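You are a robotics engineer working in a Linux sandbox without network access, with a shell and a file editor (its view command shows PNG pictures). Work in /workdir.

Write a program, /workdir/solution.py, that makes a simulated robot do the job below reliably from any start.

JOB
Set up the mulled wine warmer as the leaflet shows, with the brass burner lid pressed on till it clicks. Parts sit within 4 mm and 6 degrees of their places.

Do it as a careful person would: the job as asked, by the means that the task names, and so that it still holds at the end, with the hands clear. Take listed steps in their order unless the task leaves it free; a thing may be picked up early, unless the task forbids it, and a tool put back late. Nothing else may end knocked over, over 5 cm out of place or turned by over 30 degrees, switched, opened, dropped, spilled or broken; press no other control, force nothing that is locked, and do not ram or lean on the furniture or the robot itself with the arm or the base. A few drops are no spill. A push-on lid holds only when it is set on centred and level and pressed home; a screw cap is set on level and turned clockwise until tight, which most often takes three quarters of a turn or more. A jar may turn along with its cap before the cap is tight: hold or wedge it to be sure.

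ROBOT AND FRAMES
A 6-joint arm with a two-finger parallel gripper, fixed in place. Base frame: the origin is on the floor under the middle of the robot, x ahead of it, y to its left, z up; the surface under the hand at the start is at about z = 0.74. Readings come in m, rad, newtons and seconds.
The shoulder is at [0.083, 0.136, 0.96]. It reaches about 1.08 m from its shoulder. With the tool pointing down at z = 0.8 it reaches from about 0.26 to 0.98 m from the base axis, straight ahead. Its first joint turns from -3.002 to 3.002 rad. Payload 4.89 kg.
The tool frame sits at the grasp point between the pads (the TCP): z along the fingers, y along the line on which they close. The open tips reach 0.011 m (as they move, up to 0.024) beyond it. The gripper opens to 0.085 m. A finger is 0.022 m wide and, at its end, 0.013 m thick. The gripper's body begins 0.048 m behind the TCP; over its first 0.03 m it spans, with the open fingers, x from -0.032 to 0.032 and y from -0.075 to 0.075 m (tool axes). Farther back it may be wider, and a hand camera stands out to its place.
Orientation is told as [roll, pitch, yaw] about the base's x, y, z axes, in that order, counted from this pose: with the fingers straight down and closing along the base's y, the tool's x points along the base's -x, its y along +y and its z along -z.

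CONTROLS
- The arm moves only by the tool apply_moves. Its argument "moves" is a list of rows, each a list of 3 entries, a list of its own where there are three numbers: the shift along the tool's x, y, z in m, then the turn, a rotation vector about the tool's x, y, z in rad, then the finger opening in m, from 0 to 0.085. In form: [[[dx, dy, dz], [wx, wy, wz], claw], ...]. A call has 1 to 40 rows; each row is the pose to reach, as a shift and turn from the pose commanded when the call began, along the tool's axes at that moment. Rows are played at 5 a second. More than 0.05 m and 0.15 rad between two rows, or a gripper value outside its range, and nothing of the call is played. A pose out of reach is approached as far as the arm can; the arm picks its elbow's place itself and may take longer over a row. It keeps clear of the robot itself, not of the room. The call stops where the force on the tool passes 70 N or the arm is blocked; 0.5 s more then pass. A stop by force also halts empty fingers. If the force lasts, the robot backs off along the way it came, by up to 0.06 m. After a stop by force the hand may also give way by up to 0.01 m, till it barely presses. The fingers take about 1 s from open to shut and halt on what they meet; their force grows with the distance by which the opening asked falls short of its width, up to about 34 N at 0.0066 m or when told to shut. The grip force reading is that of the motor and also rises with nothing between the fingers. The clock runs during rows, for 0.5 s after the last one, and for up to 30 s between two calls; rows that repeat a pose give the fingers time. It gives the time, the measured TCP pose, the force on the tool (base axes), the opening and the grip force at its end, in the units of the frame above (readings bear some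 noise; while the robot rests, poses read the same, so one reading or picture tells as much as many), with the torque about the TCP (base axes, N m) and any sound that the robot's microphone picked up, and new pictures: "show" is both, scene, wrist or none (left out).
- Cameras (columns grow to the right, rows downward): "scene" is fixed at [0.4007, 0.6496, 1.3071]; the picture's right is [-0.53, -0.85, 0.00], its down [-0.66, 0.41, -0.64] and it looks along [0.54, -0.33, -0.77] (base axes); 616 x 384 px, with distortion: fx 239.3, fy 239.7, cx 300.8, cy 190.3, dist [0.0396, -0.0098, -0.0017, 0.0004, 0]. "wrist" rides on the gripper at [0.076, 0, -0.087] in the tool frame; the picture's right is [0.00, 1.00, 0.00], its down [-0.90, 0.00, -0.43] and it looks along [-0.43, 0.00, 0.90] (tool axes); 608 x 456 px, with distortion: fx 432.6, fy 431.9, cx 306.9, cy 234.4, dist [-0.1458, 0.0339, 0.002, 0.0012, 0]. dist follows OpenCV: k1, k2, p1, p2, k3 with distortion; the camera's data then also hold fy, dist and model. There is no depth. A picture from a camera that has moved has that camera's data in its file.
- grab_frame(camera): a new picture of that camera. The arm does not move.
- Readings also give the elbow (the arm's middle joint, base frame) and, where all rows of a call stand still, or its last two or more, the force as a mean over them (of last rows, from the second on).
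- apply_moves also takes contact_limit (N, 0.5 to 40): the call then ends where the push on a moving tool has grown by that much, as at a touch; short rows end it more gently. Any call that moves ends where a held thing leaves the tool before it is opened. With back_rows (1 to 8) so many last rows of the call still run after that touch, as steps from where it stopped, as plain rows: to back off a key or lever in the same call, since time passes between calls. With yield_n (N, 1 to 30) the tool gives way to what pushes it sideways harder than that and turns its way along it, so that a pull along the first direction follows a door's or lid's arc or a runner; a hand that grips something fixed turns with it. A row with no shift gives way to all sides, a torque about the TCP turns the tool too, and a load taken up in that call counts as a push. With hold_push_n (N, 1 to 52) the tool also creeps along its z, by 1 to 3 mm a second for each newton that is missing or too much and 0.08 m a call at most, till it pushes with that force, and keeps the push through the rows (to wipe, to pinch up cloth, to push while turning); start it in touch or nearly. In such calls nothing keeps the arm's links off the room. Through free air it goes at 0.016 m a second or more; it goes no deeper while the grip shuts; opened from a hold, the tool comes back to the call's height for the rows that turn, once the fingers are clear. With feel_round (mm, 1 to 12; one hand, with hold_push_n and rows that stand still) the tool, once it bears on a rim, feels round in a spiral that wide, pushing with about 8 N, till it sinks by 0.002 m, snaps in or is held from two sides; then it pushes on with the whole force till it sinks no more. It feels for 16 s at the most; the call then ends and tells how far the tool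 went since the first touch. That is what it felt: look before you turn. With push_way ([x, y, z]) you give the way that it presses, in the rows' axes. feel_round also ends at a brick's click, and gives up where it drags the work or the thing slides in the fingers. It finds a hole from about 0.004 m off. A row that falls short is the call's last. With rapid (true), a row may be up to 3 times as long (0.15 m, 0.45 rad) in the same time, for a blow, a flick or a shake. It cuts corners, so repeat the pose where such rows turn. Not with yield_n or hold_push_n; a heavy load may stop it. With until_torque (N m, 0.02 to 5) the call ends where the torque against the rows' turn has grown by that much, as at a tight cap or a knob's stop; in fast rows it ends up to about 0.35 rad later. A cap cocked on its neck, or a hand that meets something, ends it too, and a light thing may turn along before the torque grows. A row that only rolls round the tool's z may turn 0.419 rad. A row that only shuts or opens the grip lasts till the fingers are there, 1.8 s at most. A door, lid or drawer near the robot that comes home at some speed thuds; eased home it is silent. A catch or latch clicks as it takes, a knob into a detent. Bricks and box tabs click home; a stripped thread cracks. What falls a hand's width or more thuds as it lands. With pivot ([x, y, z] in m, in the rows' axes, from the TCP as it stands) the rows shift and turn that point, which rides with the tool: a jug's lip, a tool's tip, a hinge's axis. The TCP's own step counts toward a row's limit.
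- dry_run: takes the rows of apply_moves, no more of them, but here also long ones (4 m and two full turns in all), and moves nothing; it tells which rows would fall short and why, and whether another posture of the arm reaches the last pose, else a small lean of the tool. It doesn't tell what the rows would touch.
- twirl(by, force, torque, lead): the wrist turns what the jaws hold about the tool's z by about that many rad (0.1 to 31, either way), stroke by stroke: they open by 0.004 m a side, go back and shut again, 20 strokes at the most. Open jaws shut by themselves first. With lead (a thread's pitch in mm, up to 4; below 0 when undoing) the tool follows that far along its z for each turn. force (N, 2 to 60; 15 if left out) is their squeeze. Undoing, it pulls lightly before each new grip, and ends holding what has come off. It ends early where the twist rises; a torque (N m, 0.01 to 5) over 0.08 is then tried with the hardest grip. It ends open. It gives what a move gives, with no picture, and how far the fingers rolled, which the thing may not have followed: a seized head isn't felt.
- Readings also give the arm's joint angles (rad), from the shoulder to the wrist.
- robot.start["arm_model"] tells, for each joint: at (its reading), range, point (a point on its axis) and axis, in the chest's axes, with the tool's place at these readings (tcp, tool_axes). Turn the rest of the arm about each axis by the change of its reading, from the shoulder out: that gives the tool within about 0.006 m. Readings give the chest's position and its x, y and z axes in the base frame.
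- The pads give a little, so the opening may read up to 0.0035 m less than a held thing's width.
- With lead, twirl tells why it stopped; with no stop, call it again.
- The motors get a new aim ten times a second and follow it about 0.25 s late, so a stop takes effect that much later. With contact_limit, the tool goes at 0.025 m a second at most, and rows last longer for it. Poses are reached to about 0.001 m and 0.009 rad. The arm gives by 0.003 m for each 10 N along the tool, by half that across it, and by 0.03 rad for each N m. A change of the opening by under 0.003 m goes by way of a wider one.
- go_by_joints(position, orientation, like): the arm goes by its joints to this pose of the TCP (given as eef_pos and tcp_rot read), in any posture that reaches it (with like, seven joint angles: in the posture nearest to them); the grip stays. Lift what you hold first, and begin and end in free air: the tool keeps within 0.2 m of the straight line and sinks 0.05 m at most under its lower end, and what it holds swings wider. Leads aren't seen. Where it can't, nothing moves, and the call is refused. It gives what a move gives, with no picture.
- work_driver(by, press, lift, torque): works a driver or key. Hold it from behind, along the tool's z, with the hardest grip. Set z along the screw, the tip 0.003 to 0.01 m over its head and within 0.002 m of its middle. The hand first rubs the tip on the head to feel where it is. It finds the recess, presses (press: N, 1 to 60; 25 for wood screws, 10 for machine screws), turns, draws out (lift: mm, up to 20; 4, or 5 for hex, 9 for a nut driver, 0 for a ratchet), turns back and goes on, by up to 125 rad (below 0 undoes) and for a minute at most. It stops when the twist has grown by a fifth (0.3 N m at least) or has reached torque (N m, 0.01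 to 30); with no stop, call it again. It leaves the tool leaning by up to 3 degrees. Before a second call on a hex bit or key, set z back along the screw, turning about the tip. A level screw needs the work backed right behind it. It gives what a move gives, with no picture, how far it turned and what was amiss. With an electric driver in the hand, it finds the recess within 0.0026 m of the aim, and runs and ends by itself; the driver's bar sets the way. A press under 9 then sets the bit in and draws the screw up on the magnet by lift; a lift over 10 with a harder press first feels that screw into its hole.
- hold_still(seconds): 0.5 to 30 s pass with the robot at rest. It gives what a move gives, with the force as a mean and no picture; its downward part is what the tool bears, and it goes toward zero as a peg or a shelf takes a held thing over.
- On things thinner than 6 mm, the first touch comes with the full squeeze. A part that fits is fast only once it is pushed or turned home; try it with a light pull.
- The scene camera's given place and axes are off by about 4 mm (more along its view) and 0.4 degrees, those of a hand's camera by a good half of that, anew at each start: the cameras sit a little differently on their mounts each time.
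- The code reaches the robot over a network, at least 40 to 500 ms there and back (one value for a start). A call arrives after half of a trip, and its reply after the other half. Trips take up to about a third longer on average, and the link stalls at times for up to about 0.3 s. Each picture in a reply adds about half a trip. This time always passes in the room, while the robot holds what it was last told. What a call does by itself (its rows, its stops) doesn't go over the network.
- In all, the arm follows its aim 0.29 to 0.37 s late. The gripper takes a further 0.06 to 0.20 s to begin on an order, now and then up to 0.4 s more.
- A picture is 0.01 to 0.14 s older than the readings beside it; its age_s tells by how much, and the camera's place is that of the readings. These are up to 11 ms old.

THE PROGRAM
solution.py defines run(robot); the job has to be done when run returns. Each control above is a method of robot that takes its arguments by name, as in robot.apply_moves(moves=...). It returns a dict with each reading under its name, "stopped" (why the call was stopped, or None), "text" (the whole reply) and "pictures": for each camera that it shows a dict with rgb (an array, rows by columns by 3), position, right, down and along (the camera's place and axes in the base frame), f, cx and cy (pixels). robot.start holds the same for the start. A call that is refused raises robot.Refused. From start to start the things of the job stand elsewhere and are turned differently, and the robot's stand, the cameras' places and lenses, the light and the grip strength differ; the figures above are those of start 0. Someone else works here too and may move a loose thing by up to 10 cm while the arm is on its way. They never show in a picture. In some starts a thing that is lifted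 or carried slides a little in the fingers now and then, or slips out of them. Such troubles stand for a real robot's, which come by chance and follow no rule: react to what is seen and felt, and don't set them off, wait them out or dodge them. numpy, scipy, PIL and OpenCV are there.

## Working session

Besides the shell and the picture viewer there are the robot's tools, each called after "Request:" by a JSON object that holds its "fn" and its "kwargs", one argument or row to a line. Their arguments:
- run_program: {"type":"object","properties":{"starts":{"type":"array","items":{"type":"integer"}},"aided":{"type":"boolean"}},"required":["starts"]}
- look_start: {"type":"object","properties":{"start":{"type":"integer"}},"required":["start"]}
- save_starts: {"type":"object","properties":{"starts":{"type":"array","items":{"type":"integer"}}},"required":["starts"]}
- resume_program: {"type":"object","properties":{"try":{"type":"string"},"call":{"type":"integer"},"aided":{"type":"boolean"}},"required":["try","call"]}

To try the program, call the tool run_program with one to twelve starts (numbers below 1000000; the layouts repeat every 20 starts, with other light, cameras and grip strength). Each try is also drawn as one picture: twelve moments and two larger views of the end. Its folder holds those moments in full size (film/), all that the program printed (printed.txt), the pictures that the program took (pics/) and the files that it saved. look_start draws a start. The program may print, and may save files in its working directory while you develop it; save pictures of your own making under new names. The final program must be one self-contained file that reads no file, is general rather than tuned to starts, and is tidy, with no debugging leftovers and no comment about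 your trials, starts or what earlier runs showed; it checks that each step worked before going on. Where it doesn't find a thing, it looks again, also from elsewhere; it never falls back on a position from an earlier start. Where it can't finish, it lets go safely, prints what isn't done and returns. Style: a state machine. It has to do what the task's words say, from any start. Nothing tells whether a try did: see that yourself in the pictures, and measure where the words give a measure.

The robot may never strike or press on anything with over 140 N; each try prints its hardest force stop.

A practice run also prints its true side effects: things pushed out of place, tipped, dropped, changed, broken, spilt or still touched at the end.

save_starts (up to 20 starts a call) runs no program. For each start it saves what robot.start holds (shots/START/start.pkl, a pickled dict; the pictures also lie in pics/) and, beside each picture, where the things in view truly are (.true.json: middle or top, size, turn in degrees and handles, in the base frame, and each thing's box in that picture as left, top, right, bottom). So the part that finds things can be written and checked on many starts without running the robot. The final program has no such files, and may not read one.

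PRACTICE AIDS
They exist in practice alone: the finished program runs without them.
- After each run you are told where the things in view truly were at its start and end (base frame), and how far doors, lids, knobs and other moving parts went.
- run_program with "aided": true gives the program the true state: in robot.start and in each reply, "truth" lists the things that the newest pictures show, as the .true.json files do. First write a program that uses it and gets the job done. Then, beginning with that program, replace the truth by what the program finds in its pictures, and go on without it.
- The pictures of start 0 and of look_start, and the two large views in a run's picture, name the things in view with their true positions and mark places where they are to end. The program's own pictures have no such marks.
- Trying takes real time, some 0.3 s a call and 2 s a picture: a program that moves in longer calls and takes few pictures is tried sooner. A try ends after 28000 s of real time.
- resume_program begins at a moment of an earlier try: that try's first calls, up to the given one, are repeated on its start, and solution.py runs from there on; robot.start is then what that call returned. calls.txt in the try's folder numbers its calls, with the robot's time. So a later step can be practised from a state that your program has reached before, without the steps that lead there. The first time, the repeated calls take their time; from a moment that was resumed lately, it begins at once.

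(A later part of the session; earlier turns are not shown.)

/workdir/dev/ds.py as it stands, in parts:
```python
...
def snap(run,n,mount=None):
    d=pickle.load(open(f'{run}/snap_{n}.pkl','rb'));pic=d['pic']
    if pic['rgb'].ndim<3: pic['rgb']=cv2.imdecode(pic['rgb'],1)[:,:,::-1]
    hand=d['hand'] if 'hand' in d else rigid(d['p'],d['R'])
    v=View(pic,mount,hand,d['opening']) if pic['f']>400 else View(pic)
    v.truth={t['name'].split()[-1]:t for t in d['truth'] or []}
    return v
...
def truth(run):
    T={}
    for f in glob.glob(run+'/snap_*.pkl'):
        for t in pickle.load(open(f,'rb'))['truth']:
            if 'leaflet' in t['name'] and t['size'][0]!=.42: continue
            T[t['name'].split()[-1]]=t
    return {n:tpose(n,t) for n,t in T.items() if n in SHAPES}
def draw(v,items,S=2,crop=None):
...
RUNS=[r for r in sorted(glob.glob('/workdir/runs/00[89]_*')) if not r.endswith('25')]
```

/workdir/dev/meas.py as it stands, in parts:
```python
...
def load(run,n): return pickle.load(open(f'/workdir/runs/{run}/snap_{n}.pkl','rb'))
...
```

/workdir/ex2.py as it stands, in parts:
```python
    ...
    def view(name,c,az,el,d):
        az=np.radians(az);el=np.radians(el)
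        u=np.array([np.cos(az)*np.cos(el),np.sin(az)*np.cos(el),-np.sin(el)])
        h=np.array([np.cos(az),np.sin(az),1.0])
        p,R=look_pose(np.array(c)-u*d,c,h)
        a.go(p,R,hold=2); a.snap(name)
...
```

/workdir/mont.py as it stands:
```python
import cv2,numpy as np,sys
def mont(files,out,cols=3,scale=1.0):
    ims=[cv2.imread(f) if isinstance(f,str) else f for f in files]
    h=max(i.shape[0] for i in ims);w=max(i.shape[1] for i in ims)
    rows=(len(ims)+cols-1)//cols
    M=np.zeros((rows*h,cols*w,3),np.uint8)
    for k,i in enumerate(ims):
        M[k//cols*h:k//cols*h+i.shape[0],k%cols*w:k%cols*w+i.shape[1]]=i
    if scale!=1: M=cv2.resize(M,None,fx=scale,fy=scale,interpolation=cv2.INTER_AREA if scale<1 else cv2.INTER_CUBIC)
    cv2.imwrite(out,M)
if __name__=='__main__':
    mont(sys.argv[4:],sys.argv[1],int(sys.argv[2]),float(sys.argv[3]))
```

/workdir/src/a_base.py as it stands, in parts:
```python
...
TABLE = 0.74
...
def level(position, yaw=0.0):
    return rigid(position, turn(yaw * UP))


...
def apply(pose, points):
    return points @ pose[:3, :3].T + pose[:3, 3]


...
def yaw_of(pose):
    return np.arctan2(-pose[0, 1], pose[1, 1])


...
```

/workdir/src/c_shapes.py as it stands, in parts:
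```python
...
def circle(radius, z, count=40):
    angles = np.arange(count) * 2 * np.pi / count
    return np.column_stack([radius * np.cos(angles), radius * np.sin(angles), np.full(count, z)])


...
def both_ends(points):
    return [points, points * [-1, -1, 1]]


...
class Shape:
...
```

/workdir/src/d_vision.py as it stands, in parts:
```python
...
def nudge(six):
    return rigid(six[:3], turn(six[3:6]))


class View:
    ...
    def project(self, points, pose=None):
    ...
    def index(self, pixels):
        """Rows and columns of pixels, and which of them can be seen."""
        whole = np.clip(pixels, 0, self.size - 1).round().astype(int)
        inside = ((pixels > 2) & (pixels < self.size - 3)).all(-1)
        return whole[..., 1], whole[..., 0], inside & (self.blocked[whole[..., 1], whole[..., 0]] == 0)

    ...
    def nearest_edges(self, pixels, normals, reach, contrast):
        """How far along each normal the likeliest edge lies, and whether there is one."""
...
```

```bash
cd /workdir && cat dev/ds.py dev/t1.py dev/meas.py dev/snapper.py; cat ex4.py
```

```text
import sys,pickle,glob,time; sys.path.insert(0,'/workdir')
from mont import mont
for f in ('a_base','b_arm','c_shapes','d_vision'): exec(compile(open(f'/workdir/src/{f}.py').read(),f,'exec'))
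def snap(run,n,mount=None):
    d=pickle.load(open(f'{run}/snap_{n}.pkl','rb'));pic=d['pic']
    if pic['rgb'].ndim<3: pic['rgb']=cv2.imdecode(pic['rgb'],1)[:,:,::-1]
    hand=d['hand'] if 'hand' in d else rigid(d['p'],d['R'])
    v=View(pic,mount,hand,d['opening']) if pic['f']>400 else View(pic)
    v.truth={t['name'].split()[-1]:t for t in d['truth'] or []}
    return v
def tpose(n,t):
    p=level(np.array([*t['centre'][:2],t['foot_top_z'][0]]),np.radians(t['yaw']))
    if n=='leaflet': p=p@rigid([.134,-.0965,0])
    return p
def truth(run):
    T={}
    for f in glob.glob(run+'/snap_*.pkl'):
        for t in pickle.load(open(f,'rb'))['truth']:
            if 'leaflet' in t['name'] and t['size'][0]!=.42: continue
            T[t['name'].split()[-1]]=t
    return {n:tpose(n,t) for n,t in T.items() if n in SHAPES}
def draw(v,items,S=2,crop=None):
    im=v.rgb[:,:,::-1].copy();e=cv2.morphologyEx(v.blocked,cv2.MORPH_GRADIENT,np.ones((2,2),np.uint8))>0;im[e]=(0,255,255)
    im=cv2.resize(im,None,fx=S,fy=S,interpolation=cv2.INTER_CUBIC);al=[]
    for sh,p in items:
        _,px,nm,c=trace(v,sh,p);s=v.index(px)[2]
        if not s.any(): continue
        px,nm,c=px[s],nm[s],c[s];o,f=v.nearest_edges(px,nm,2,c);al.append(px)
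        for q,g in zip((px+.5)*S-.5,f&(abs(o)<1)): cv2.circle(im,(int(q[0]*16),int(q[1]*16)),int(9*S**.7),(0,200,0) if g else (255,0,255),-1,cv2.LINE_AA,4)
    if crop and al:
        u=np.vstack(al);lo=np.maximum((u.min(0)-crop)*S,0).astype(int);hi=((u.max(0)+crop)*S).astype(int);im=im[lo[1]:hi[1],lo[0]:hi[0]]
    return im
RUNS=[r for r in sorted(glob.glob('/workdir/runs/00[89]_*')) if not r.endswith('25')]
from ds import *
PAN=['pan%d'%k for k in range(5)]
for run in RUNS[:int(sys.argv[1])]:
    T=truth(run);m=np.zeros(6);t0=time.time()
    V={n:snap(run,n,m) for n in PAN+['cal0','cal1','kettle','cup','lid','basket','cradle','loaf']}
    sv=[V[n] for n in PAN+['cal0','cal1']]
    t1=time.time()
    P,=fit([(SHAPES['stand'],T['stand'],sv)],(.02,.02,.002,1e-5,1e-5,.3),(9,6,4,3,2,2),m)
    s=f"{run[-2:]} m {(m*1e3).round(1)} stand {((place(P)-place(T['stand']))*1e3).round(1)} q {np.mean([agreement(v,SHAPES['stand'],P)[0] for v in sv]):.2f} t {t1-t0:.1f} {time.time()-t1:.1f}\n    "
    ims=[draw(V['cal0'],[(SHAPES['stand'],P)],1),draw(V['pan2'],[(SHAPES[n],T[n]) for n in T],1)]
    for n in ['kettle','cup','lid','basket','cradle','loaf']:
        Q,=fit([(SHAPES[n],T[n],[V[n]])])
        s+=f"{n[:3]} {((place(Q)-place(T[n]))*1e3).round(1)[:2]} {agreement(V[n],SHAPES[n],Q)[0]:.2f} "
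        ims.append(draw(V[n],[(SHAPES[n],Q)],2 if n in('kettle','cradle') else 4,8)[:456,:608])
    print(s)
mont(ims,'/tmp/a.png',3)
import sys; sys.path.insert(0,'/workdir')
import numpy as np,cv2,pickle
from scipy.spatial.transform import Rotation as Rot
from scipy.optimize import least_squares
from scipy.ndimage import map_coordinates
from mont import mont
def load(run,n): return pickle.load(open(f'/workdir/runs/{run}/snap_{n}.pkl','rb'))
def cam(pic,m):
    R=np.array([pic['right'],pic['down'],pic['along']]).T
    u,_,v=np.linalg.svd(R);R=u@v
    return np.array(pic['position'])+R@m[:3],R@Rot.from_rotvec(m[3:6]).as_matrix()
def proj(pic,m,P):
    c,R=cam(pic,m); X=(P-c)@R; x=X[...,0]/X[...,2];y=X[...,1]/X[...,2]
    k1,k2,p1,p2,k3=pic['dist'];r=x*x+y*y;g=1+k1*r+k2*r*r
    return np.stack([pic['f']*(x*g+2*p1*x*y+p2*(r+2*x*x))+pic['cx'],pic['fy']*(y*g+p1*(r+2*y*y)+2*p2*x*y)+pic['cy']],-1)
def ray(pic,m,uv):
    c,R=cam(pic,m)
    K=np.array([[pic['f'],0,pic['cx']],[0,pic['fy'],pic['cy']],[0,0,1]])
    n=cv2.undistortPoints(np.array(uv,float).reshape(-1,1,2),K,np.array(pic['dist'],float)).reshape(-1,2)
    return c,np.c_[n,np.ones(len(n))]@R.T
def circ(r,z,n=48,a0=0,a1=2*np.pi):
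    a=np.linspace(a0,a1,n,endpoint=False)
    return np.c_[r*np.cos(a),r*np.sin(a),np.full(n,z)],np.c_[-np.sin(a),np.cos(a),0*a]
def line(a,b,n=8):
    a=np.array(a,float);b=np.array(b,float);t=(np.arange(n)+1)/(n+1)
    return a+t[:,None]*(b-a),np.tile((b-a)/np.linalg.norm(b-a),(n,1))
def cat(*f): return np.vstack([x[0] for x in f]),np.vstack([x[1] for x in f])
def place(f,x,y,yaw=0,z=0.74):
    R=Rot.from_euler('z',yaw).as_matrix()
    return f[0]@R.T+[x,y,z],f[1]@R.T
def edges(img,u,n,w,thr=3):
    s=np.arange(-w-1,w+1.01,0.5)
    q=u[:,None]+n[:,None]*s[None,:,None]
    pr=np.stack([map_coordinates(img[...,c],[q[...,1],q[...,0]],order=1,mode='nearest') for c in range(3)],-1)
    g=np.linalg.norm(pr[:,2:]-pr[:,:-2],axis=-1);s=s[1:-1]
    pk=(g[:,1:-1]>=g[:,2:])&(g[:,1:-1]>g[:,:-2])
    sc=np.where(pk,np.sqrt(g[:,1:-1])*np.exp(-0.5*(s[1:-1]/(0.6*w))**2),0)
    k=sc.argmax(1)+1;i=np.arange(len(u))
    a,b,c=g[i,k-1],g[i,k],g[i,k+1]
    d=s[k]+0.5*0.5*(a-c)/np.minimum(a-2*b+c,-1e-6)
    return d,(sc.max(1)>0)&(b>thr)
def overlay(pic,m,P,S=3,pad=25,flip=True):
    u=proj(pic,m,P); im=cv2.resize(pic['rgb'][:,:,::-1],None,fx=S,fy=S,interpolation=cv2.INTER_CUBIC)
    for p in (u+.5)*S-.5: cv2.circle(im,(int(round(p[0]*16)),int(round(p[1]*16))),16,(255,0,255),-1,cv2.LINE_AA,4)
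    lo=np.maximum((u.min(0)-pad)*S,0).astype(int);hi=((u.max(0)+pad)*S).astype(int)
    im=im[lo[1]:hi[1],lo[0]:hi[0]]
    return im[::-1,::-1] if flip else im
def fit(par,free,items,ws=(6,4,3,2,2),prior={}):
    """items: list of (pic, fn(par,campos)->(P,T))"""
    def M(p): return np.array([p['m%d'%i] for i in range(6)])
    ims=[cv2.GaussianBlur(pic['rgb'].astype(np.float32),(0,0),0.6) for pic,_ in items]
    for w in ws:
        obs=[]
        for (pic,fn),im in zip(items,ims):
            P,T=fn(par,cam(pic,M(par))[0]);u=proj(pic,M(par),P);t=proj(pic,M(par),P+1e-4*T)-u
            t/=np.linalg.norm(t,axis=1,keepdims=True);n=np.c_[-t[:,1],t[:,0]]
            d,ok=edges(im,u,n,w);obs.append((u+n*d[:,None],n,ok))
        def res(x):
            p=dict(par);p.update(zip(free,x));r=[]
            for (pic,fn),(q,n,ok) in zip(items,obs):
                r.append((((proj(pic,M(p),fn(p,cam(pic,M(p))[0])[0])-q)*n).sum(1))[ok])
            r.append([(p[k]-mu)/sd*0.3 for k,(mu,sd) in prior.items()])
            return np.concatenate(r)
        o=least_squares(res,[par[k] for k in free],loss='cauchy',f_scale=w/5,x_scale=1e-3,max_nfev=15)
        par.update(zip(free,o.x))
    print('median abs',np.median(abs(o.fun)),'n',len(o.fun))
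    return par
def rect(pic,m,o,ex,ey,xr,yr,ppm=5,gain=1,grid=10):
    xs=np.arange(xr[0],xr[1],1/ppm);ys=np.arange(yr[1],yr[0],-1/ppm)
    P=np.array(o)+xs[None,:,None]*1e-3*np.array(ex)+ys[:,None,None]*1e-3*np.array(ey)
    u=proj(pic,m,P).astype(np.float32)
    im=cv2.remap(pic['rgb'][:,:,::-1],u[...,0],u[...,1],cv2.INTER_CUBIC)
    im=(255*(im/255.)**(1/gain)).astype(np.uint8);g=im.copy()
    for x in range(int(np.ceil(xr[0]/grid))*grid,xr[1],grid):
        c=int(round((x-xr[0])*ppm));g[:,c]=(0,0,255);cv2.putText(im,str(x),(c+1,12),0,.38,(255,0,0))
    for y in range(int(np.ceil((yr[0]+1)/grid))*grid,yr[1],grid):
        c=int(round((yr[1]-y)*ppm));g[c]=(0,0,255);cv2.putText(im,str(y),(1,c-1),0,.38,(255,0,0))
    return cv2.addWeighted(im,.7,g,.3,0)
import pickle
def dev_snap(robot,arm,name,cam='wrist'):
    o=robot.grab_frame(camera=cam);pic=dict(o['pictures'][cam])
    pic['rgb']=cv2.imencode('.png',pic['rgb'][:,:,::-1])[1]
    pickle.dump(dict(pic=pic,hand=arm.pose,truth=o.get('truth'),opening=arm.opening),open(f'snap_{name}.pkl','wb'))
    return {t['name'].split()[-1]:t for t in o.get('truth') or []}
def wrap(a,p=2*np.pi): return (a+p/2)%p-p/2
def run(robot):
    a=Arm(robot);T={}
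    def upd(o):
        for t in o.get('truth') or []: T[t['name'].split()[-1]]=t
    upd(robot.start)
    def snap(n): upd(a.snap(n))
    def say(n): 
        l=a.last;print(n,l['time'],l['eef_pos'],l['tcp_rot'],'F',l['ft_force'],l['ft_torque'],'op',l['opening'],l['grip_force'],l['stopped'],{k:v for k,v in l.items() if k not in robot.start and 'allow' not in k})
    def Y(y): return rot_of([0,0,y])
    def fine(p,R):
        a.go(p,R,hold=1)
        for i in range(3):
            e=a.p-p;w=Rot.from_matrix(a.R@R.T).as_rotvec();print('   err',(e*1e3).round(1),(w*1e3).round(0))
            if abs(e).max()<3e-4 and abs(w).max()<.002: break
            a.go(p,R,hold=1)
    def az(p): return np.arctan2(p[1],p[0])
    def near(y,ref,per): return ref+wrap(y-ref,per)
    def pick(n,h,w,yawf=None,off=None):
        a.go([*a.p[:2],1.03])
        c=np.array(T[n]['centre']);yaw=yawf() if yawf else az(c)
        a.go([c[0],c[1],1.03],Y(yaw),.085);a.go([c[0],c[1],.74+h+.12],hold=1);snap(n+'_hi')
        c=np.array(T[n]['centre']);yaw=yawf() if yawf else az(c)
        if off: c=c+off(yaw)
        a.go([c[0],c[1],.74+h+.05],Y(yaw),w,hold=2);snap(n+'_lo')
        fine(np.array([c[0],c[1],.74+h]),Y(yaw));snap(n+'_at')
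        a.go(a.p,claw=0.);say('grip')
        a.go(a.p+[0,0,.03],hold=2);say('lift');snap(n+'_lift');print(T[n])
        a.go([*a.p[:2],1.03],hold=2);say('up')
    def put(n,z,yaw,w,xy,press=False):
        a.go([*xy,1.03],Y(yaw),hold=2);say('over');snap(n+'_over');print(T[n])
        fine(np.array([*xy,z+.025]),Y(yaw));snap(n+'_pre');print(T[n])
        a.go([*xy,z-.004],Y(yaw),step=.003,contact_limit=5);say('down')
        print('   z err',a.p[2]-z)
        if press:
            a.last=robot.apply_moves(moves=[[[0,0,0],[0,0,0],0.]]*15,hold_push_n=45);print(a.last['text']);say('press')
        snap(n+'_set');print(T[n])
        a.go(a.p,claw=w,hold=2);say('open')
        a.go(a.p+[0,0,.07],hold=1);snap(n+'_done');print(T[n])
    s=np.array(T['stand']['centre'])[:2];sy=np.radians(T['stand']['yaw'])
    yd=near(sy+np.pi/4,az(s),np.pi/2);yl=near(sy,az(s),np.pi)
    pick('cup',.035,.07);put('cup',.75+.035,yd,.062,s)
    pick('lid',.036,.055);put('lid',.75+.034-.007+.036,yd,.045,np.array(T['cup']['centre'][:2]),True)
    off=lambda y:.059*np.array([-np.sin(y),np.cos(y),0])
    pick('kettle',.073,.035,lambda:near(np.radians(T['kettle']['yaw']),az(T['kettle']['centre']),np.pi),off)
    put('kettle',.74+.072+.073,yl,.03,s+off(yl)[:2])
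    pick('basket',.064,.06);put('basket',.74+.074+.064,yl,.052,np.array(T['kettle']['centre'][:2]))
    pick('cradle',.023,.075,lambda:near(np.radians(T['cradle']['yaw']),az(T['cradle']['centre']),np.pi));put('cradle',.74+.153+.023,yl,.068,np.array(T['kettle']['centre'][:2]))
    pick('loaf',.072,.07);put('loaf',.74+.156+.072,yl,.065,np.array(T['cradle']['centre'][:2]))
```

```bash
cd /workdir && ls start0 start0/pics runs runs/004_start0 runs/005_start0 runs/008_start20 | head -150; cat mont.py; cat start0/pics/000_scene.true.json 2>/dev/null | head -50; ls shots/0 shots/0/pics
```

```text
runs:
002_start4
003_start0
004_start0
005_start0
006_start12
007_start12
008_start20
008_start21
008_start22
008_start23
008_start24
008_start25
008_start26
008_start27
008_start28
008_start29
009_start30
009_start31
009_start32
009_start33
009_start34
009_start35
009_start36
009_start37
009_start38
009_start39

runs/004_start0:
calls.txt
film
film.png
pics
printed.txt
snap_basket_low.pkl
snap_basket_low.png
snap_basket_mid.pkl
snap_basket_mid.png
snap_basket_top.pkl
snap_basket_top.png
snap_cradle_low.pkl
snap_cradle_low.png
snap_cradle_mid.pkl
snap_cradle_mid.png
snap_cradle_top.pkl
snap_cradle_top.png
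snap_cup_low.pkl
snap_cup_low.png
snap_cup_mid.pkl
snap_cup_mid.png
snap_cup_top.pkl
snap_cup_top.png
snap_kettle_low.pkl
snap_kettle_low.png
snap_kettle_mid.pkl
snap_kettle_mid.png
snap_kettle_top.pkl
snap_kettle_top.png
snap_l1.pkl
snap_l1.png
snap_l2.pkl
snap_l2.png
snap_l3.pkl
snap_l3.png
snap_lid_low.pkl
snap_lid_low.png
snap_lid_mid.pkl
snap_lid_mid.png
snap_lid_top.pkl
snap_lid_top.png
snap_loaf_low.pkl
snap_loaf_low.png
snap_loaf_top.pkl
snap_loaf_top.png
snap_stand_fork.pkl
snap_stand_fork.png
snap_stand_mid.pkl
snap_stand_mid.png
snap_stand_side.pkl
snap_stand_side.png
snap_stand_top.pkl
snap_stand_top.png
solution.py

runs/005_start0:
calls.txt
film
film.png
pics
printed.txt
snap_a0.pkl
snap_a0.png
snap_a35.pkl
snap_a35.png
snap_a60.pkl
snap_a60.png
snap_a85.pkl
snap_a85.png
snap_b0.pkl
snap_b0.png
snap_b85.pkl
snap_b85.png
snap_cal0.pkl
snap_cal0.png
snap_cal1.pkl
snap_cal1.png
snap_cal2.pkl
snap_cal2.png
snap_cal3.pkl
snap_cal3.png
snap_cal4.pkl
snap_cal4.png
snap_cal5.pkl
snap_cal5.png
snap_cal6.pkl
snap_cal6.png
snap_cal7.pkl
snap_cal7.png
snap_wa0.pkl
snap_wa0.png
snap_wa35.pkl
snap_wa35.png
snap_wa60.pkl
snap_wa60.png
snap_wa85.pkl
snap_wa85.png
snap_wb0.pkl
snap_wb0.png
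snap_wb85.pkl
snap_wb85.png
solution.py

runs/008_start20:
calls.txt
film
film.png
pics
printed.txt
snap_basket.pkl
snap_cal0.pkl
snap_cal1.pkl
snap_cradle.pkl
snap_cup.pkl
snap_kettle.pkl
snap_lid.pkl
snap_loaf.pkl
snap_pan0.pkl
snap_pan1.pkl
snap_pan2.pkl
snap_pan3.pkl
import cv2,numpy as np,sys
def mont(files,out,cols=3,scale=1.0):
    ims=[cv2.imread(f) if isinstance(f,str) else f for f in files]
    h=max(i.shape[0] for i in ims);w=max(i.shape[1] for i in ims)
    rows=(len(ims)+cols-1)//cols
    M=np.zeros((rows*h,cols*w,3),np.uint8)
    for k,i in enumerate(ims):
        M[k//cols*h:k//cols*h+i.shape[0],k%cols*w:k%cols*w+i.shape[1]]=i
    if scale!=1: M=cv2.resize(M,None,fx=scale,fy=scale,interpolation=cv2.INTER_AREA if scale<1 else cv2.INTER_CUBIC)
    cv2.imwrite(out,M)
if __name__=='__main__':
    mont(sys.argv[4:],sys.argv[1],int(sys.argv[2]),float(sys.argv[3]))
shots/0:
pics
start.pkl

shots/0/pics:
000_scene.json
000_scene.png
000_scene.true.json
000_wrist.json
000_wrist.png
000_wrist.true.json
```

View /workdir/start0/pics/000_scene.png

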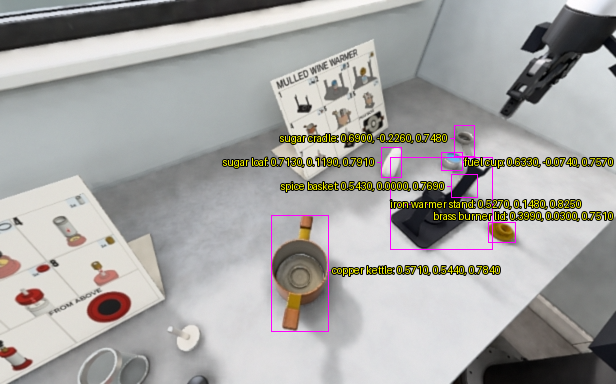

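```bash
cd /workdir && python3 mont.py /tmp/a.png 3 1 runs/004_start0/snap_stand_fork.png runs/004_start0/snap_stand_side.png runs/004_start0/snap_stand_mid.png runs/005_start0/snap_cal{0,1,2,3,4,5}.png; cat shots/0/pics/000_scene.true.json | python3 -c "import json,sys;[print(t) for t in json.load(sys.stdin)['things']]" 2>/dev/null || cat shots/0/pics/000_scene.true.json | tr -d ' \n' | cut -c1-2500; cat dev/m1.py
```

```text
{'name': 'iron warmer stand', 'centre': [0.527, 0.148, 0.825], 'size': [0.2, 0.12, 0.17], 'yaw': 91.0, 'tilt': 0, 'foot_top_z': [0.74, 0.91], 'box': [390, 157, 492, 249]}
{'name': 'fuel cup', 'centre': [0.633, -0.074, 0.757], 'size': [0.048, 0.048, 0.034], 'yaw': 119.0, 'tilt': 0, 'foot_top_z': [0.74, 0.774], 'box': [441, 152, 462, 170]}
{'name': 'copper kettle', 'centre': [0.571, 0.544, 0.784], 'size': [0.24, 0.12, 0.089], 'yaw': 140.0, 'tilt': 0, 'foot_top_z': [0.74, 0.829], 'box': [271, 215, 328, 331]}
{'name': 'spice basket', 'centre': [0.543, 0.0, 0.769], 'size': [0.04, 0.04, 0.058], 'yaw': 68.0, 'tilt': 0, 'foot_top_z': [0.74, 0.798], 'box': [451, 174, 477, 197]}
{'name': 'sugar cradle', 'centre': [0.69, -0.226, 0.748], 'size': [0.171, 0.055, 0.017], 'yaw': -43.0, 'tilt': 0, 'foot_top_z': [0.74, 0.757], 'box': [454, 125, 474, 156]}
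{'name': 'sugar loaf', 'centre': [0.713, 0.119, 0.791], 'size': [0.046, 0.046, 0.102], 'yaw': -86.0, 'tilt': 0, 'foot_top_z': [0.74, 0.842], 'box': [381, 147, 401, 177]}
{'name': 'brass burner lid', 'centre': [0.399, 0.03, 0.751], 'size': [0.055, 0.055, 0.022], 'yaw': 148.0, 'tilt': 0, 'foot_top_z': [0.74, 0.762], 'box': [488, 222, 515, 242]}
from meas import *
run='004_start0'
S={n:load(run,n)['pic'] for n in 'lid_top lid_mid lid_low basket_top basket_mid basket_low cup_top cradle_top cradle_mid cradle_low kettle_top kettle_mid kettle_low stand_top stand_mid stand_side stand_fork loaf_top loaf_low'.split()}
p={'m%d'%i:0. for i in range(6)}
p.update(lx=.399,ly=.03,lr1=.0275,lz1=.009,lr2=.016,lz2=.022,lr3=.011,
 bx=.543,by=0,br1=.02,br2=.017,bz=.058,
 ux=.633,uy=-.074,ur1=.024,ur2=.021,uz=.034,
 cx=.69,cy=-.226,ca=np.radians(-43),cr1=.0275,cr2=.0245,cz=.017,cl=.0855,cw=.012,cz2=.002,
 kx=.571,ky=.544,ka=np.radians(140),kr=.06,kr2=.058,kz=.081,kw=.013,kz2=.081,kb0=.088,kb1=.12,kbw=.014,
 sx=.527,sy=.148,sa=np.radians(91),sz=.008,sr1=.031,sr2=.026,srz=.016,sl=.1,sw=.06)
lid=lambda p,c:place(cat(circ(p['lr1'],p['lz1']),circ(p['lr2'],p['lz2']),circ(p['lr3'],p['lz2'])),p['lx'],p['ly'])
bas=lambda p,c:place(cat(circ(p['br1'],p['bz']),circ(p['br2'],p['bz'])),p['bx'],p['by'])
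cup=lambda p,c:place(cat(circ(p['ur1'],p['uz']),circ(p['ur2'],p['uz'])),p['ux'],p['uy'])
def cra(p,c):
    f=[circ(p['cr1'],p['cz']),circ(p['cr2'],p['cz'])];l,w,z=p['cl'],p['cw'],p['cz2']
    for s in (1,-1): f+=[line([s*.03,w,z],[s*l,w,z]),line([s*.03,-w,z],[s*l,-w,z]),line([s*l,-w,z],[s*l,w,z])]
    return place(cat(*f),p['cx'],p['cy'],p['ca'])
def ket(p,c):
    f=[circ(p['kr'],p['kz'],96)];w,z=p['kw'],p['kz2']
    for s in (1,-1): f+=[line([s*.06,w,z],[s*.085,w,z]),line([s*.06,-w,z],[s*.085,-w,z])]
    return place(cat(*f),p['kx'],p['ky'],p['ka'])
def sta(p,c):
    f=[circ(p['sr1'],p['srz']),circ(p['sr2'],p['srz'])];l,w,z=p['sl'],p['sw'],p['sz']
    for s in (1,-1): f+=[line([-.08,s*w,z],[.08,s*w,z],20),line([s*l,-.04,z],[s*l,.04,z],12)]
    return place(cat(*f),p['sx'],p['sy'],p['sa'])
items=[(S['lid_'+k],lid) for k in ('top','mid','low')]+[(S['basket_'+k],bas) for k in ('top','mid','low')]+[(S['cup_top'],cup),(S['basket_top'],cup)]+[(S['cradle_'+k],cra) for k in ('top','mid','low')]+[(S['kettle_'+k],ket) for k in ('top','mid','low')]+[(S['stand_'+k],sta) for k in ('top','mid')]
if __name__=='__main__':
    ms=['m%d'%i for i in range(6)]
    pr={k:(0,.002 if i<3 else .004) for i,k in enumerate(ms)}
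    pr.update({k:(p[k],.0003) for k in 'lx ly bx by ux uy cx cy kx ky sx sy'.split()})
    fit(p,ms,items,(12,10,8,6),{k:pr[k] for k in ms})
    print([round(p[k],4) for k in ms])
    fit(p,[k for k in p if k not in('lz2','bz','uz','cz','kr2','kb0','kb1','kbw')],items,(5,4,3,2,2),pr)
    print({k:round(float(v),4) for k,v in p.items()})
    pickle.dump(p,open('/workdir/dev/p1.pkl','wb'))
    m=np.array([p[k] for k in ms])
    mont([overlay(pic,m,fn(p,None)[0],3,12) for pic,fn in items[:8]],'/tmp/a.png',4)
    mont([overlay(pic,m,fn(p,None)[0],2,12) for pic,fn in items[8:]],'/tmp/b.png',2)
```

View /tmp/a.png

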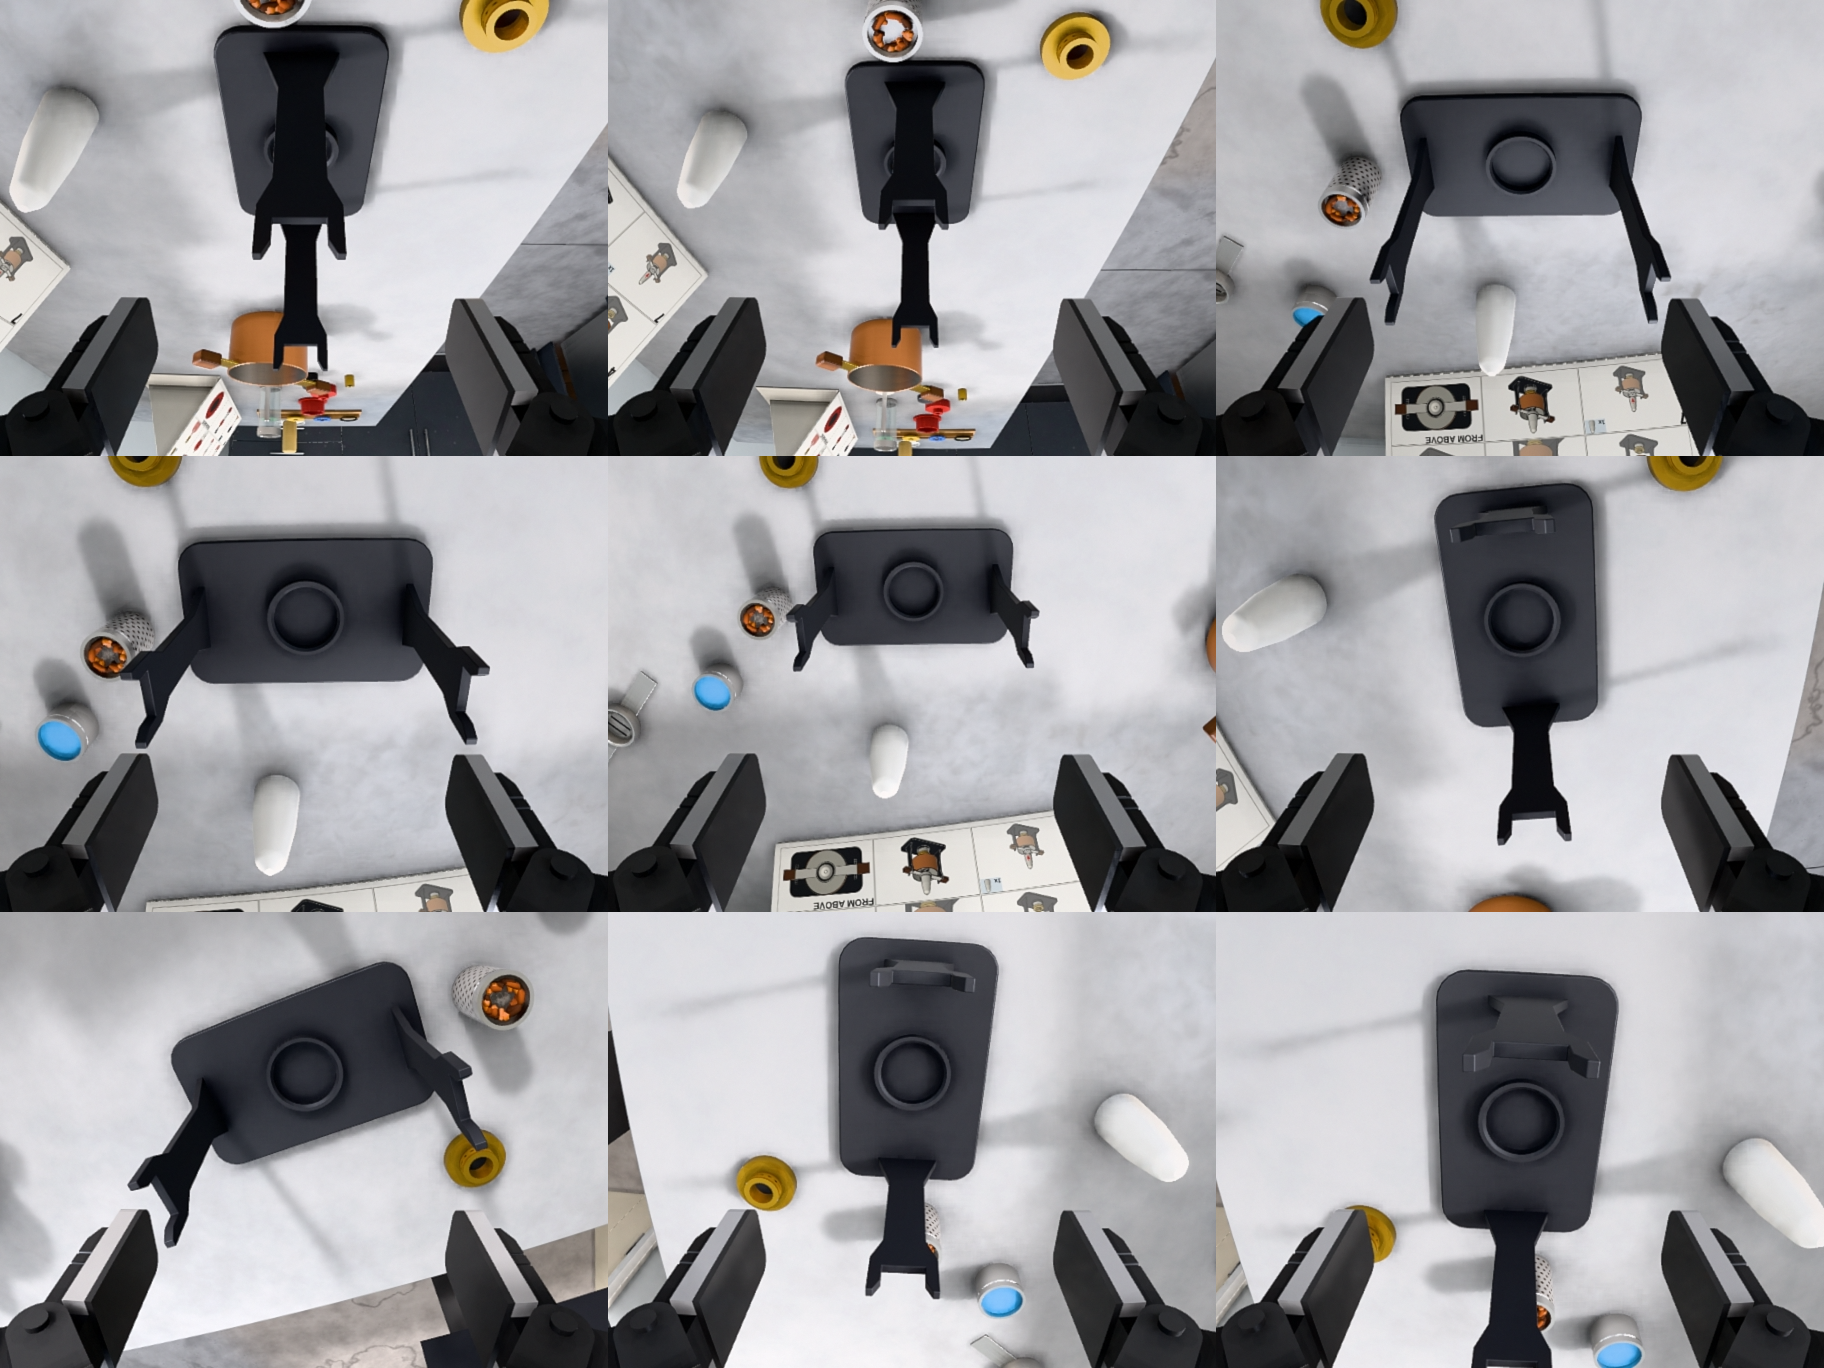

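```bash
cd /workdir/dev && cat > pfit.py <<'EOF'
from ds import *
from scipy.optimize import least_squares
def wtrace(view,shape,pose,spacing=4.):
    """like trace but returns linear combos of allpoints(shape)"""
    hulls=[];o=0
    for piece in shape.pieces:
        flat=view.flat(apply(pose,piece))[0]*view.focal
        order=cv2.convexHull(flat.astype(np.float32),returnPoints=False)[:,0]
        hulls.append((order+o,flat[order]));o+=len(piece)
    A=allp(shape);I=[];J=[];T=[];TG=[];C=[]
    for idx,flat in hulls:
        L=np.linalg.norm(np.roll(flat,-1,0)-flat,axis=1);e=np.cumsum(L);mk=np.arange(spacing/2,e[-1],spacing);s=np.searchsorted(e,mk)
        t=1-(e[s]-mk)/L[s];i=idx[s];j=np.roll(idx,-1)[s];P=A[i]*(1-t[:,None])+A[j]*t[:,None]
        seen=view.flat(apply(pose,P))[0]*view.focal;free=np.ones(len(P),bool)
        for _,other in hulls:
            if other is not flat:
                way=np.roll(other,-1,0)-other;way/=np.linalg.norm(way,axis=1,keepdims=True)+1e-9;to=seen[:,None]-other
                free&=(way[:,0]*to[...,1]-way[:,1]*to[...,0]).min(1)<-.7
        tg=A[j]-A[i];tg/=np.linalg.norm(tg,axis=1,keepdims=True)
        I+=[i[free]];J+=[j[free]];T+=[t[free]];TG+=[tg[free]];C+=[np.full(free.sum(),shape.contrast)]
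    for e in shape.edges:
        k=np.arange(len(e))+o;o+=len(e);I+=[k];J+=[k];T+=[0.*k];TG+=[e[:,3:]];C+=[0*k]
    I,J,T,C=map(np.concatenate,(I,J,T,C));TG=np.vstack(TG)
    P=A[I]*(1-T[:,None])+A[J]*T[:,None];px=view.project(apply(pose,P));w=view.project(apply(pose,P+1e-4*TG))-px
    n=w[:,::-1]*[1,-1]/np.linalg.norm(w,axis=1,keepdims=True)
    return I,J,T,px,n,C
def allp(s): return np.vstack(s.pieces+[e[:,:3] for e in s.edges])
def pfit(par,sd,make,items,reaches=(6,4,3,2,2),verbose=True):
    """par dict, sd dict of prior spreads (free params); make(par)->{name:Shape}; items: (view,mountkey,name,posefn(par))"""
    free=list(sd);x0=np.array([par[k] for k in free]);S=np.array([sd[k] for k in free]);x=np.zeros(len(free))
    def P(x): p=dict(par);p.update(zip(free,x0+x*S));return p
    def M(p,mk): return np.array([p[f'{mk}{i}'] for i in range(6)])
    for r in reaches:
        p=P(x);sh=make(p);obs=[]
        for v,mk,n,pf in items:
            v.mount=M(p,mk);I,J,T,px,nm,C=wtrace(v,sh[n],pf(p));s=v.index(px)[2]
            if s.sum()<3: obs.append(None);continue
            I,J,T,px,nm,C=I[s],J[s],T[s],px[s],nm[s],C[s];o,f=v.nearest_edges(px,nm,r,C)
            obs.append((I[f],J[f],T[f,None],(px+o[:,None]*nm)[f],nm[f]))
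        def res(x):
            p=P(x);A={n:allp(s) for n,s in make(p).items()};out=[]
            for (v,mk,n,pf),ob in zip(items,obs):
                if ob is None: continue
                I,J,T,q,nm=ob;out.append(((v.project(apply(pf(p),A[n][I]*(1-T)+A[n][J]*T),v.stated@nudge(M(p,mk)))-q)*nm).sum(1))
            return np.concatenate(out)
        r0=res(x);Jc=np.column_stack([(res(x+1e-3*u)-r0)/1e-3 for u in np.eye(len(x))]);d=np.zeros(len(x))
        for w in r*np.array([1,.5,.3,.25,.25,.25]):
            W=.5/(1+((r0+Jc@d)/w)**2);H=Jc.T@(Jc*W[:,None])+np.eye(len(x));d=-np.linalg.solve(H,Jc.T@(W*r0)+x)
        x+=d
    p=P(x)
    for v,mk,n,pf in items: v.mount=M(p,mk)
    e=np.sqrt(np.diag(np.linalg.inv(H)))*S
    print('median',np.median(abs(r0+Jc@d)),len(r0))
    return p,dict(zip(free,e))
def oldsnap(run,n):
    return snap('/workdir/runs/'+run,n,np.zeros(6))
EOF
cat > f1.py <<'EOF'
from pfit import *
def mk(p):
    g=lambda k:p[k]
    c=p['cr'];L=p['L'];W=p['W'];h=p['h']
    plate=np.vstack([circle(c-b,z,24)+[x,y,0] for z,b in ((0.0,0),(h-p['bv'],0),(h,p['bv'])) for x in (c-L,L-c) for y in (c-W,W-c)])
    xs=(p['x0'],p['x1']);pieces=[plate]
    for o in ([(p['y0'],h),(p['y1'],p['z1'])],[(p['y1'],p['z1']),(p['y2'],p['z2'])],[(p['y2'],p['z2']),(p['y3'],p['z3']),(p['y3'],p['z4'])]):
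        pieces+=both_ends(np.vstack([box(xs,(-y,y),[z]) for y,z in o]))
    pr=[(p['y5'],p['z4']),(p['y3'],p['z4']),(p['y3'],p['z6']),(p['y6'],p['z6']),(p['y5'],p['z5'])]
    for s in (-1,1): pieces+=both_ends(np.vstack([box(xs,[s*y],[z]) for y,z in pr]))
    return {'stand':Shape(pieces,contrast=-1)}
p=dict(cr=.02,L=.1,W=.06,h=.01,bv=.001,x0=.078,x1=.085,y0=.025,y1=.0135,z1=.048,y2=.0135,z2=.125,y3=.0207,z3=.142,z4=.15,y5=.0133,z5=.16,y6=.017,z6=.17)
sd={k:.003 for k in p};sd.update(L=1e-4,W=1e-4,z6=1e-4,bv=.0005)
geo=list(p)
items=[]
def add(run,names,key,T):
    p.update({f'{key}m{i}':0. for i in range(6)});sd.update({f'{key}m{i}':MOUNT_SPREAD[i] for i in range(6)})
    p.update({key+'x':T[0,3],key+'y':T[1,3],key+'a':yaw_of(T)});sd.update({key+'x':.0003,key+'y':.0003,key+'a':.005})
    for n in names: items.append((oldsnap(run,n),key+'m','stand',lambda p,key=key:level([p[key+'x'],p[key+'y'],TABLE],p[key+'a'])))
T0=level([.527,.148,.74],np.radians(91))
add('005_start0',['cal%d'%i for i in range(8)],'a',T0)
add('004_start0',['stand_'+k for k in('top','mid','side','fork')],'b',T0)
for r in RUNS[:6]:
    add(r.split('/')[-1],['cal0','cal1','pan0','pan2','pan4'],r[-2:],truth(r)['stand'])
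p,e=pfit(p,sd,mk,items,(9,7,5,4,3,2,2))
print({k:(round(p[k]*1e3,2),round(e[k]*1e3,2)) for k in geo})
for key in ['a','b']+[r[-2:] for r in RUNS[:6]]: print(key,[round(p[f'{key}m{i}']*1e3,1) for i in range(6)])
sh=mk(p)['stand']
mont([draw(v,[(sh,pf(p))],2,10) for v,_,_,pf in [items[i] for i in (0,2,3,4,5,9,10,11)]],'/tmp/a.png',4)
EOF
time python3 f1.py
```

```text
median 0.1567427312713997 8729
{'cr': (np.float64(19.99), np.float64(0.16)), 'L': (np.float64(99.83), np.float64(0.05)), 'W': (np.float64(59.82), np.float64(0.04)), 'h': (np.float64(9.65), np.float64(0.52)), 'bv': (np.float64(1.01), np.float64(0.49)), 'x0': (np.float64(79.34), np.float64(0.06)), 'x1': (np.float64(84.71), np.float64(0.06)), 'y0': (np.float64(25.81), np.float64(1.01)), 'y1': (np.float64(13.61), np.float64(0.11)), 'z1': (np.float64(49.5), np.float64(1.22)), 'y2': (np.float64(13.66), np.float64(0.09)), 'z2': (np.float64(125.69), np.float64(0.5)), 'y3': (np.float64(20.7), np.float64(0.05)), 'z3': (np.float64(142.3), np.float64(0.32)), 'z4': (np.float64(150.06), np.float64(0.15)), 'y5': (np.float64(13.31), np.float64(0.08)), 'z5': (np.float64(162.11), np.float64(0.36)), 'y6': (np.float64(17.05), np.float64(0.13)), 'z6': (np.float64(170.0), np.float64(0.09))}
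a [np.float64(1.9), np.float64(-0.4), np.float64(-0.8), np.float64(-5.7), np.float64(-0.9), np.float64(2.8)]
b [np.float64(1.8), np.float64(0.0), np.float64(-1.5), np.float64(-4.3), np.float64(-0.8), np.float64(-1.7)]
20 [np.float64(2.1), np.float64(0.4), np.float64(1.6), np.float64(-1.5), np.float64(3.4), np.float64(-1.4)]
21 [np.float64(0.3), np.float64(0.7), np.float64(3.8), np.float64(-3.3), np.float64(-0.5), np.float64(-3.9)]
22 [np.float64(0.4), np.float64(2.1), np.float64(-4.9), np.float64(-2.7), np.float64(2.4), np.float64(4.9)]
23 [np.float64(1.3), np.float64(2.7), np.float64(0.3), np.float64(-2.6), np.float64(4.6), np.float64(-3.3)]
24 [np.float64(0.2), np.float64(0.6), np.float64(3.2), np.float64(-1.0), np.float64(4.1), np.float64(-1.3)]
26 [np.float64(0.2), np.float64(-1.4), np.float64(1.1), np.float64(-4.1), np.float64(2.5), np.float64(0.9)]
real	0m27.998s
user	0m24.354s
sys	0m0.842s
```

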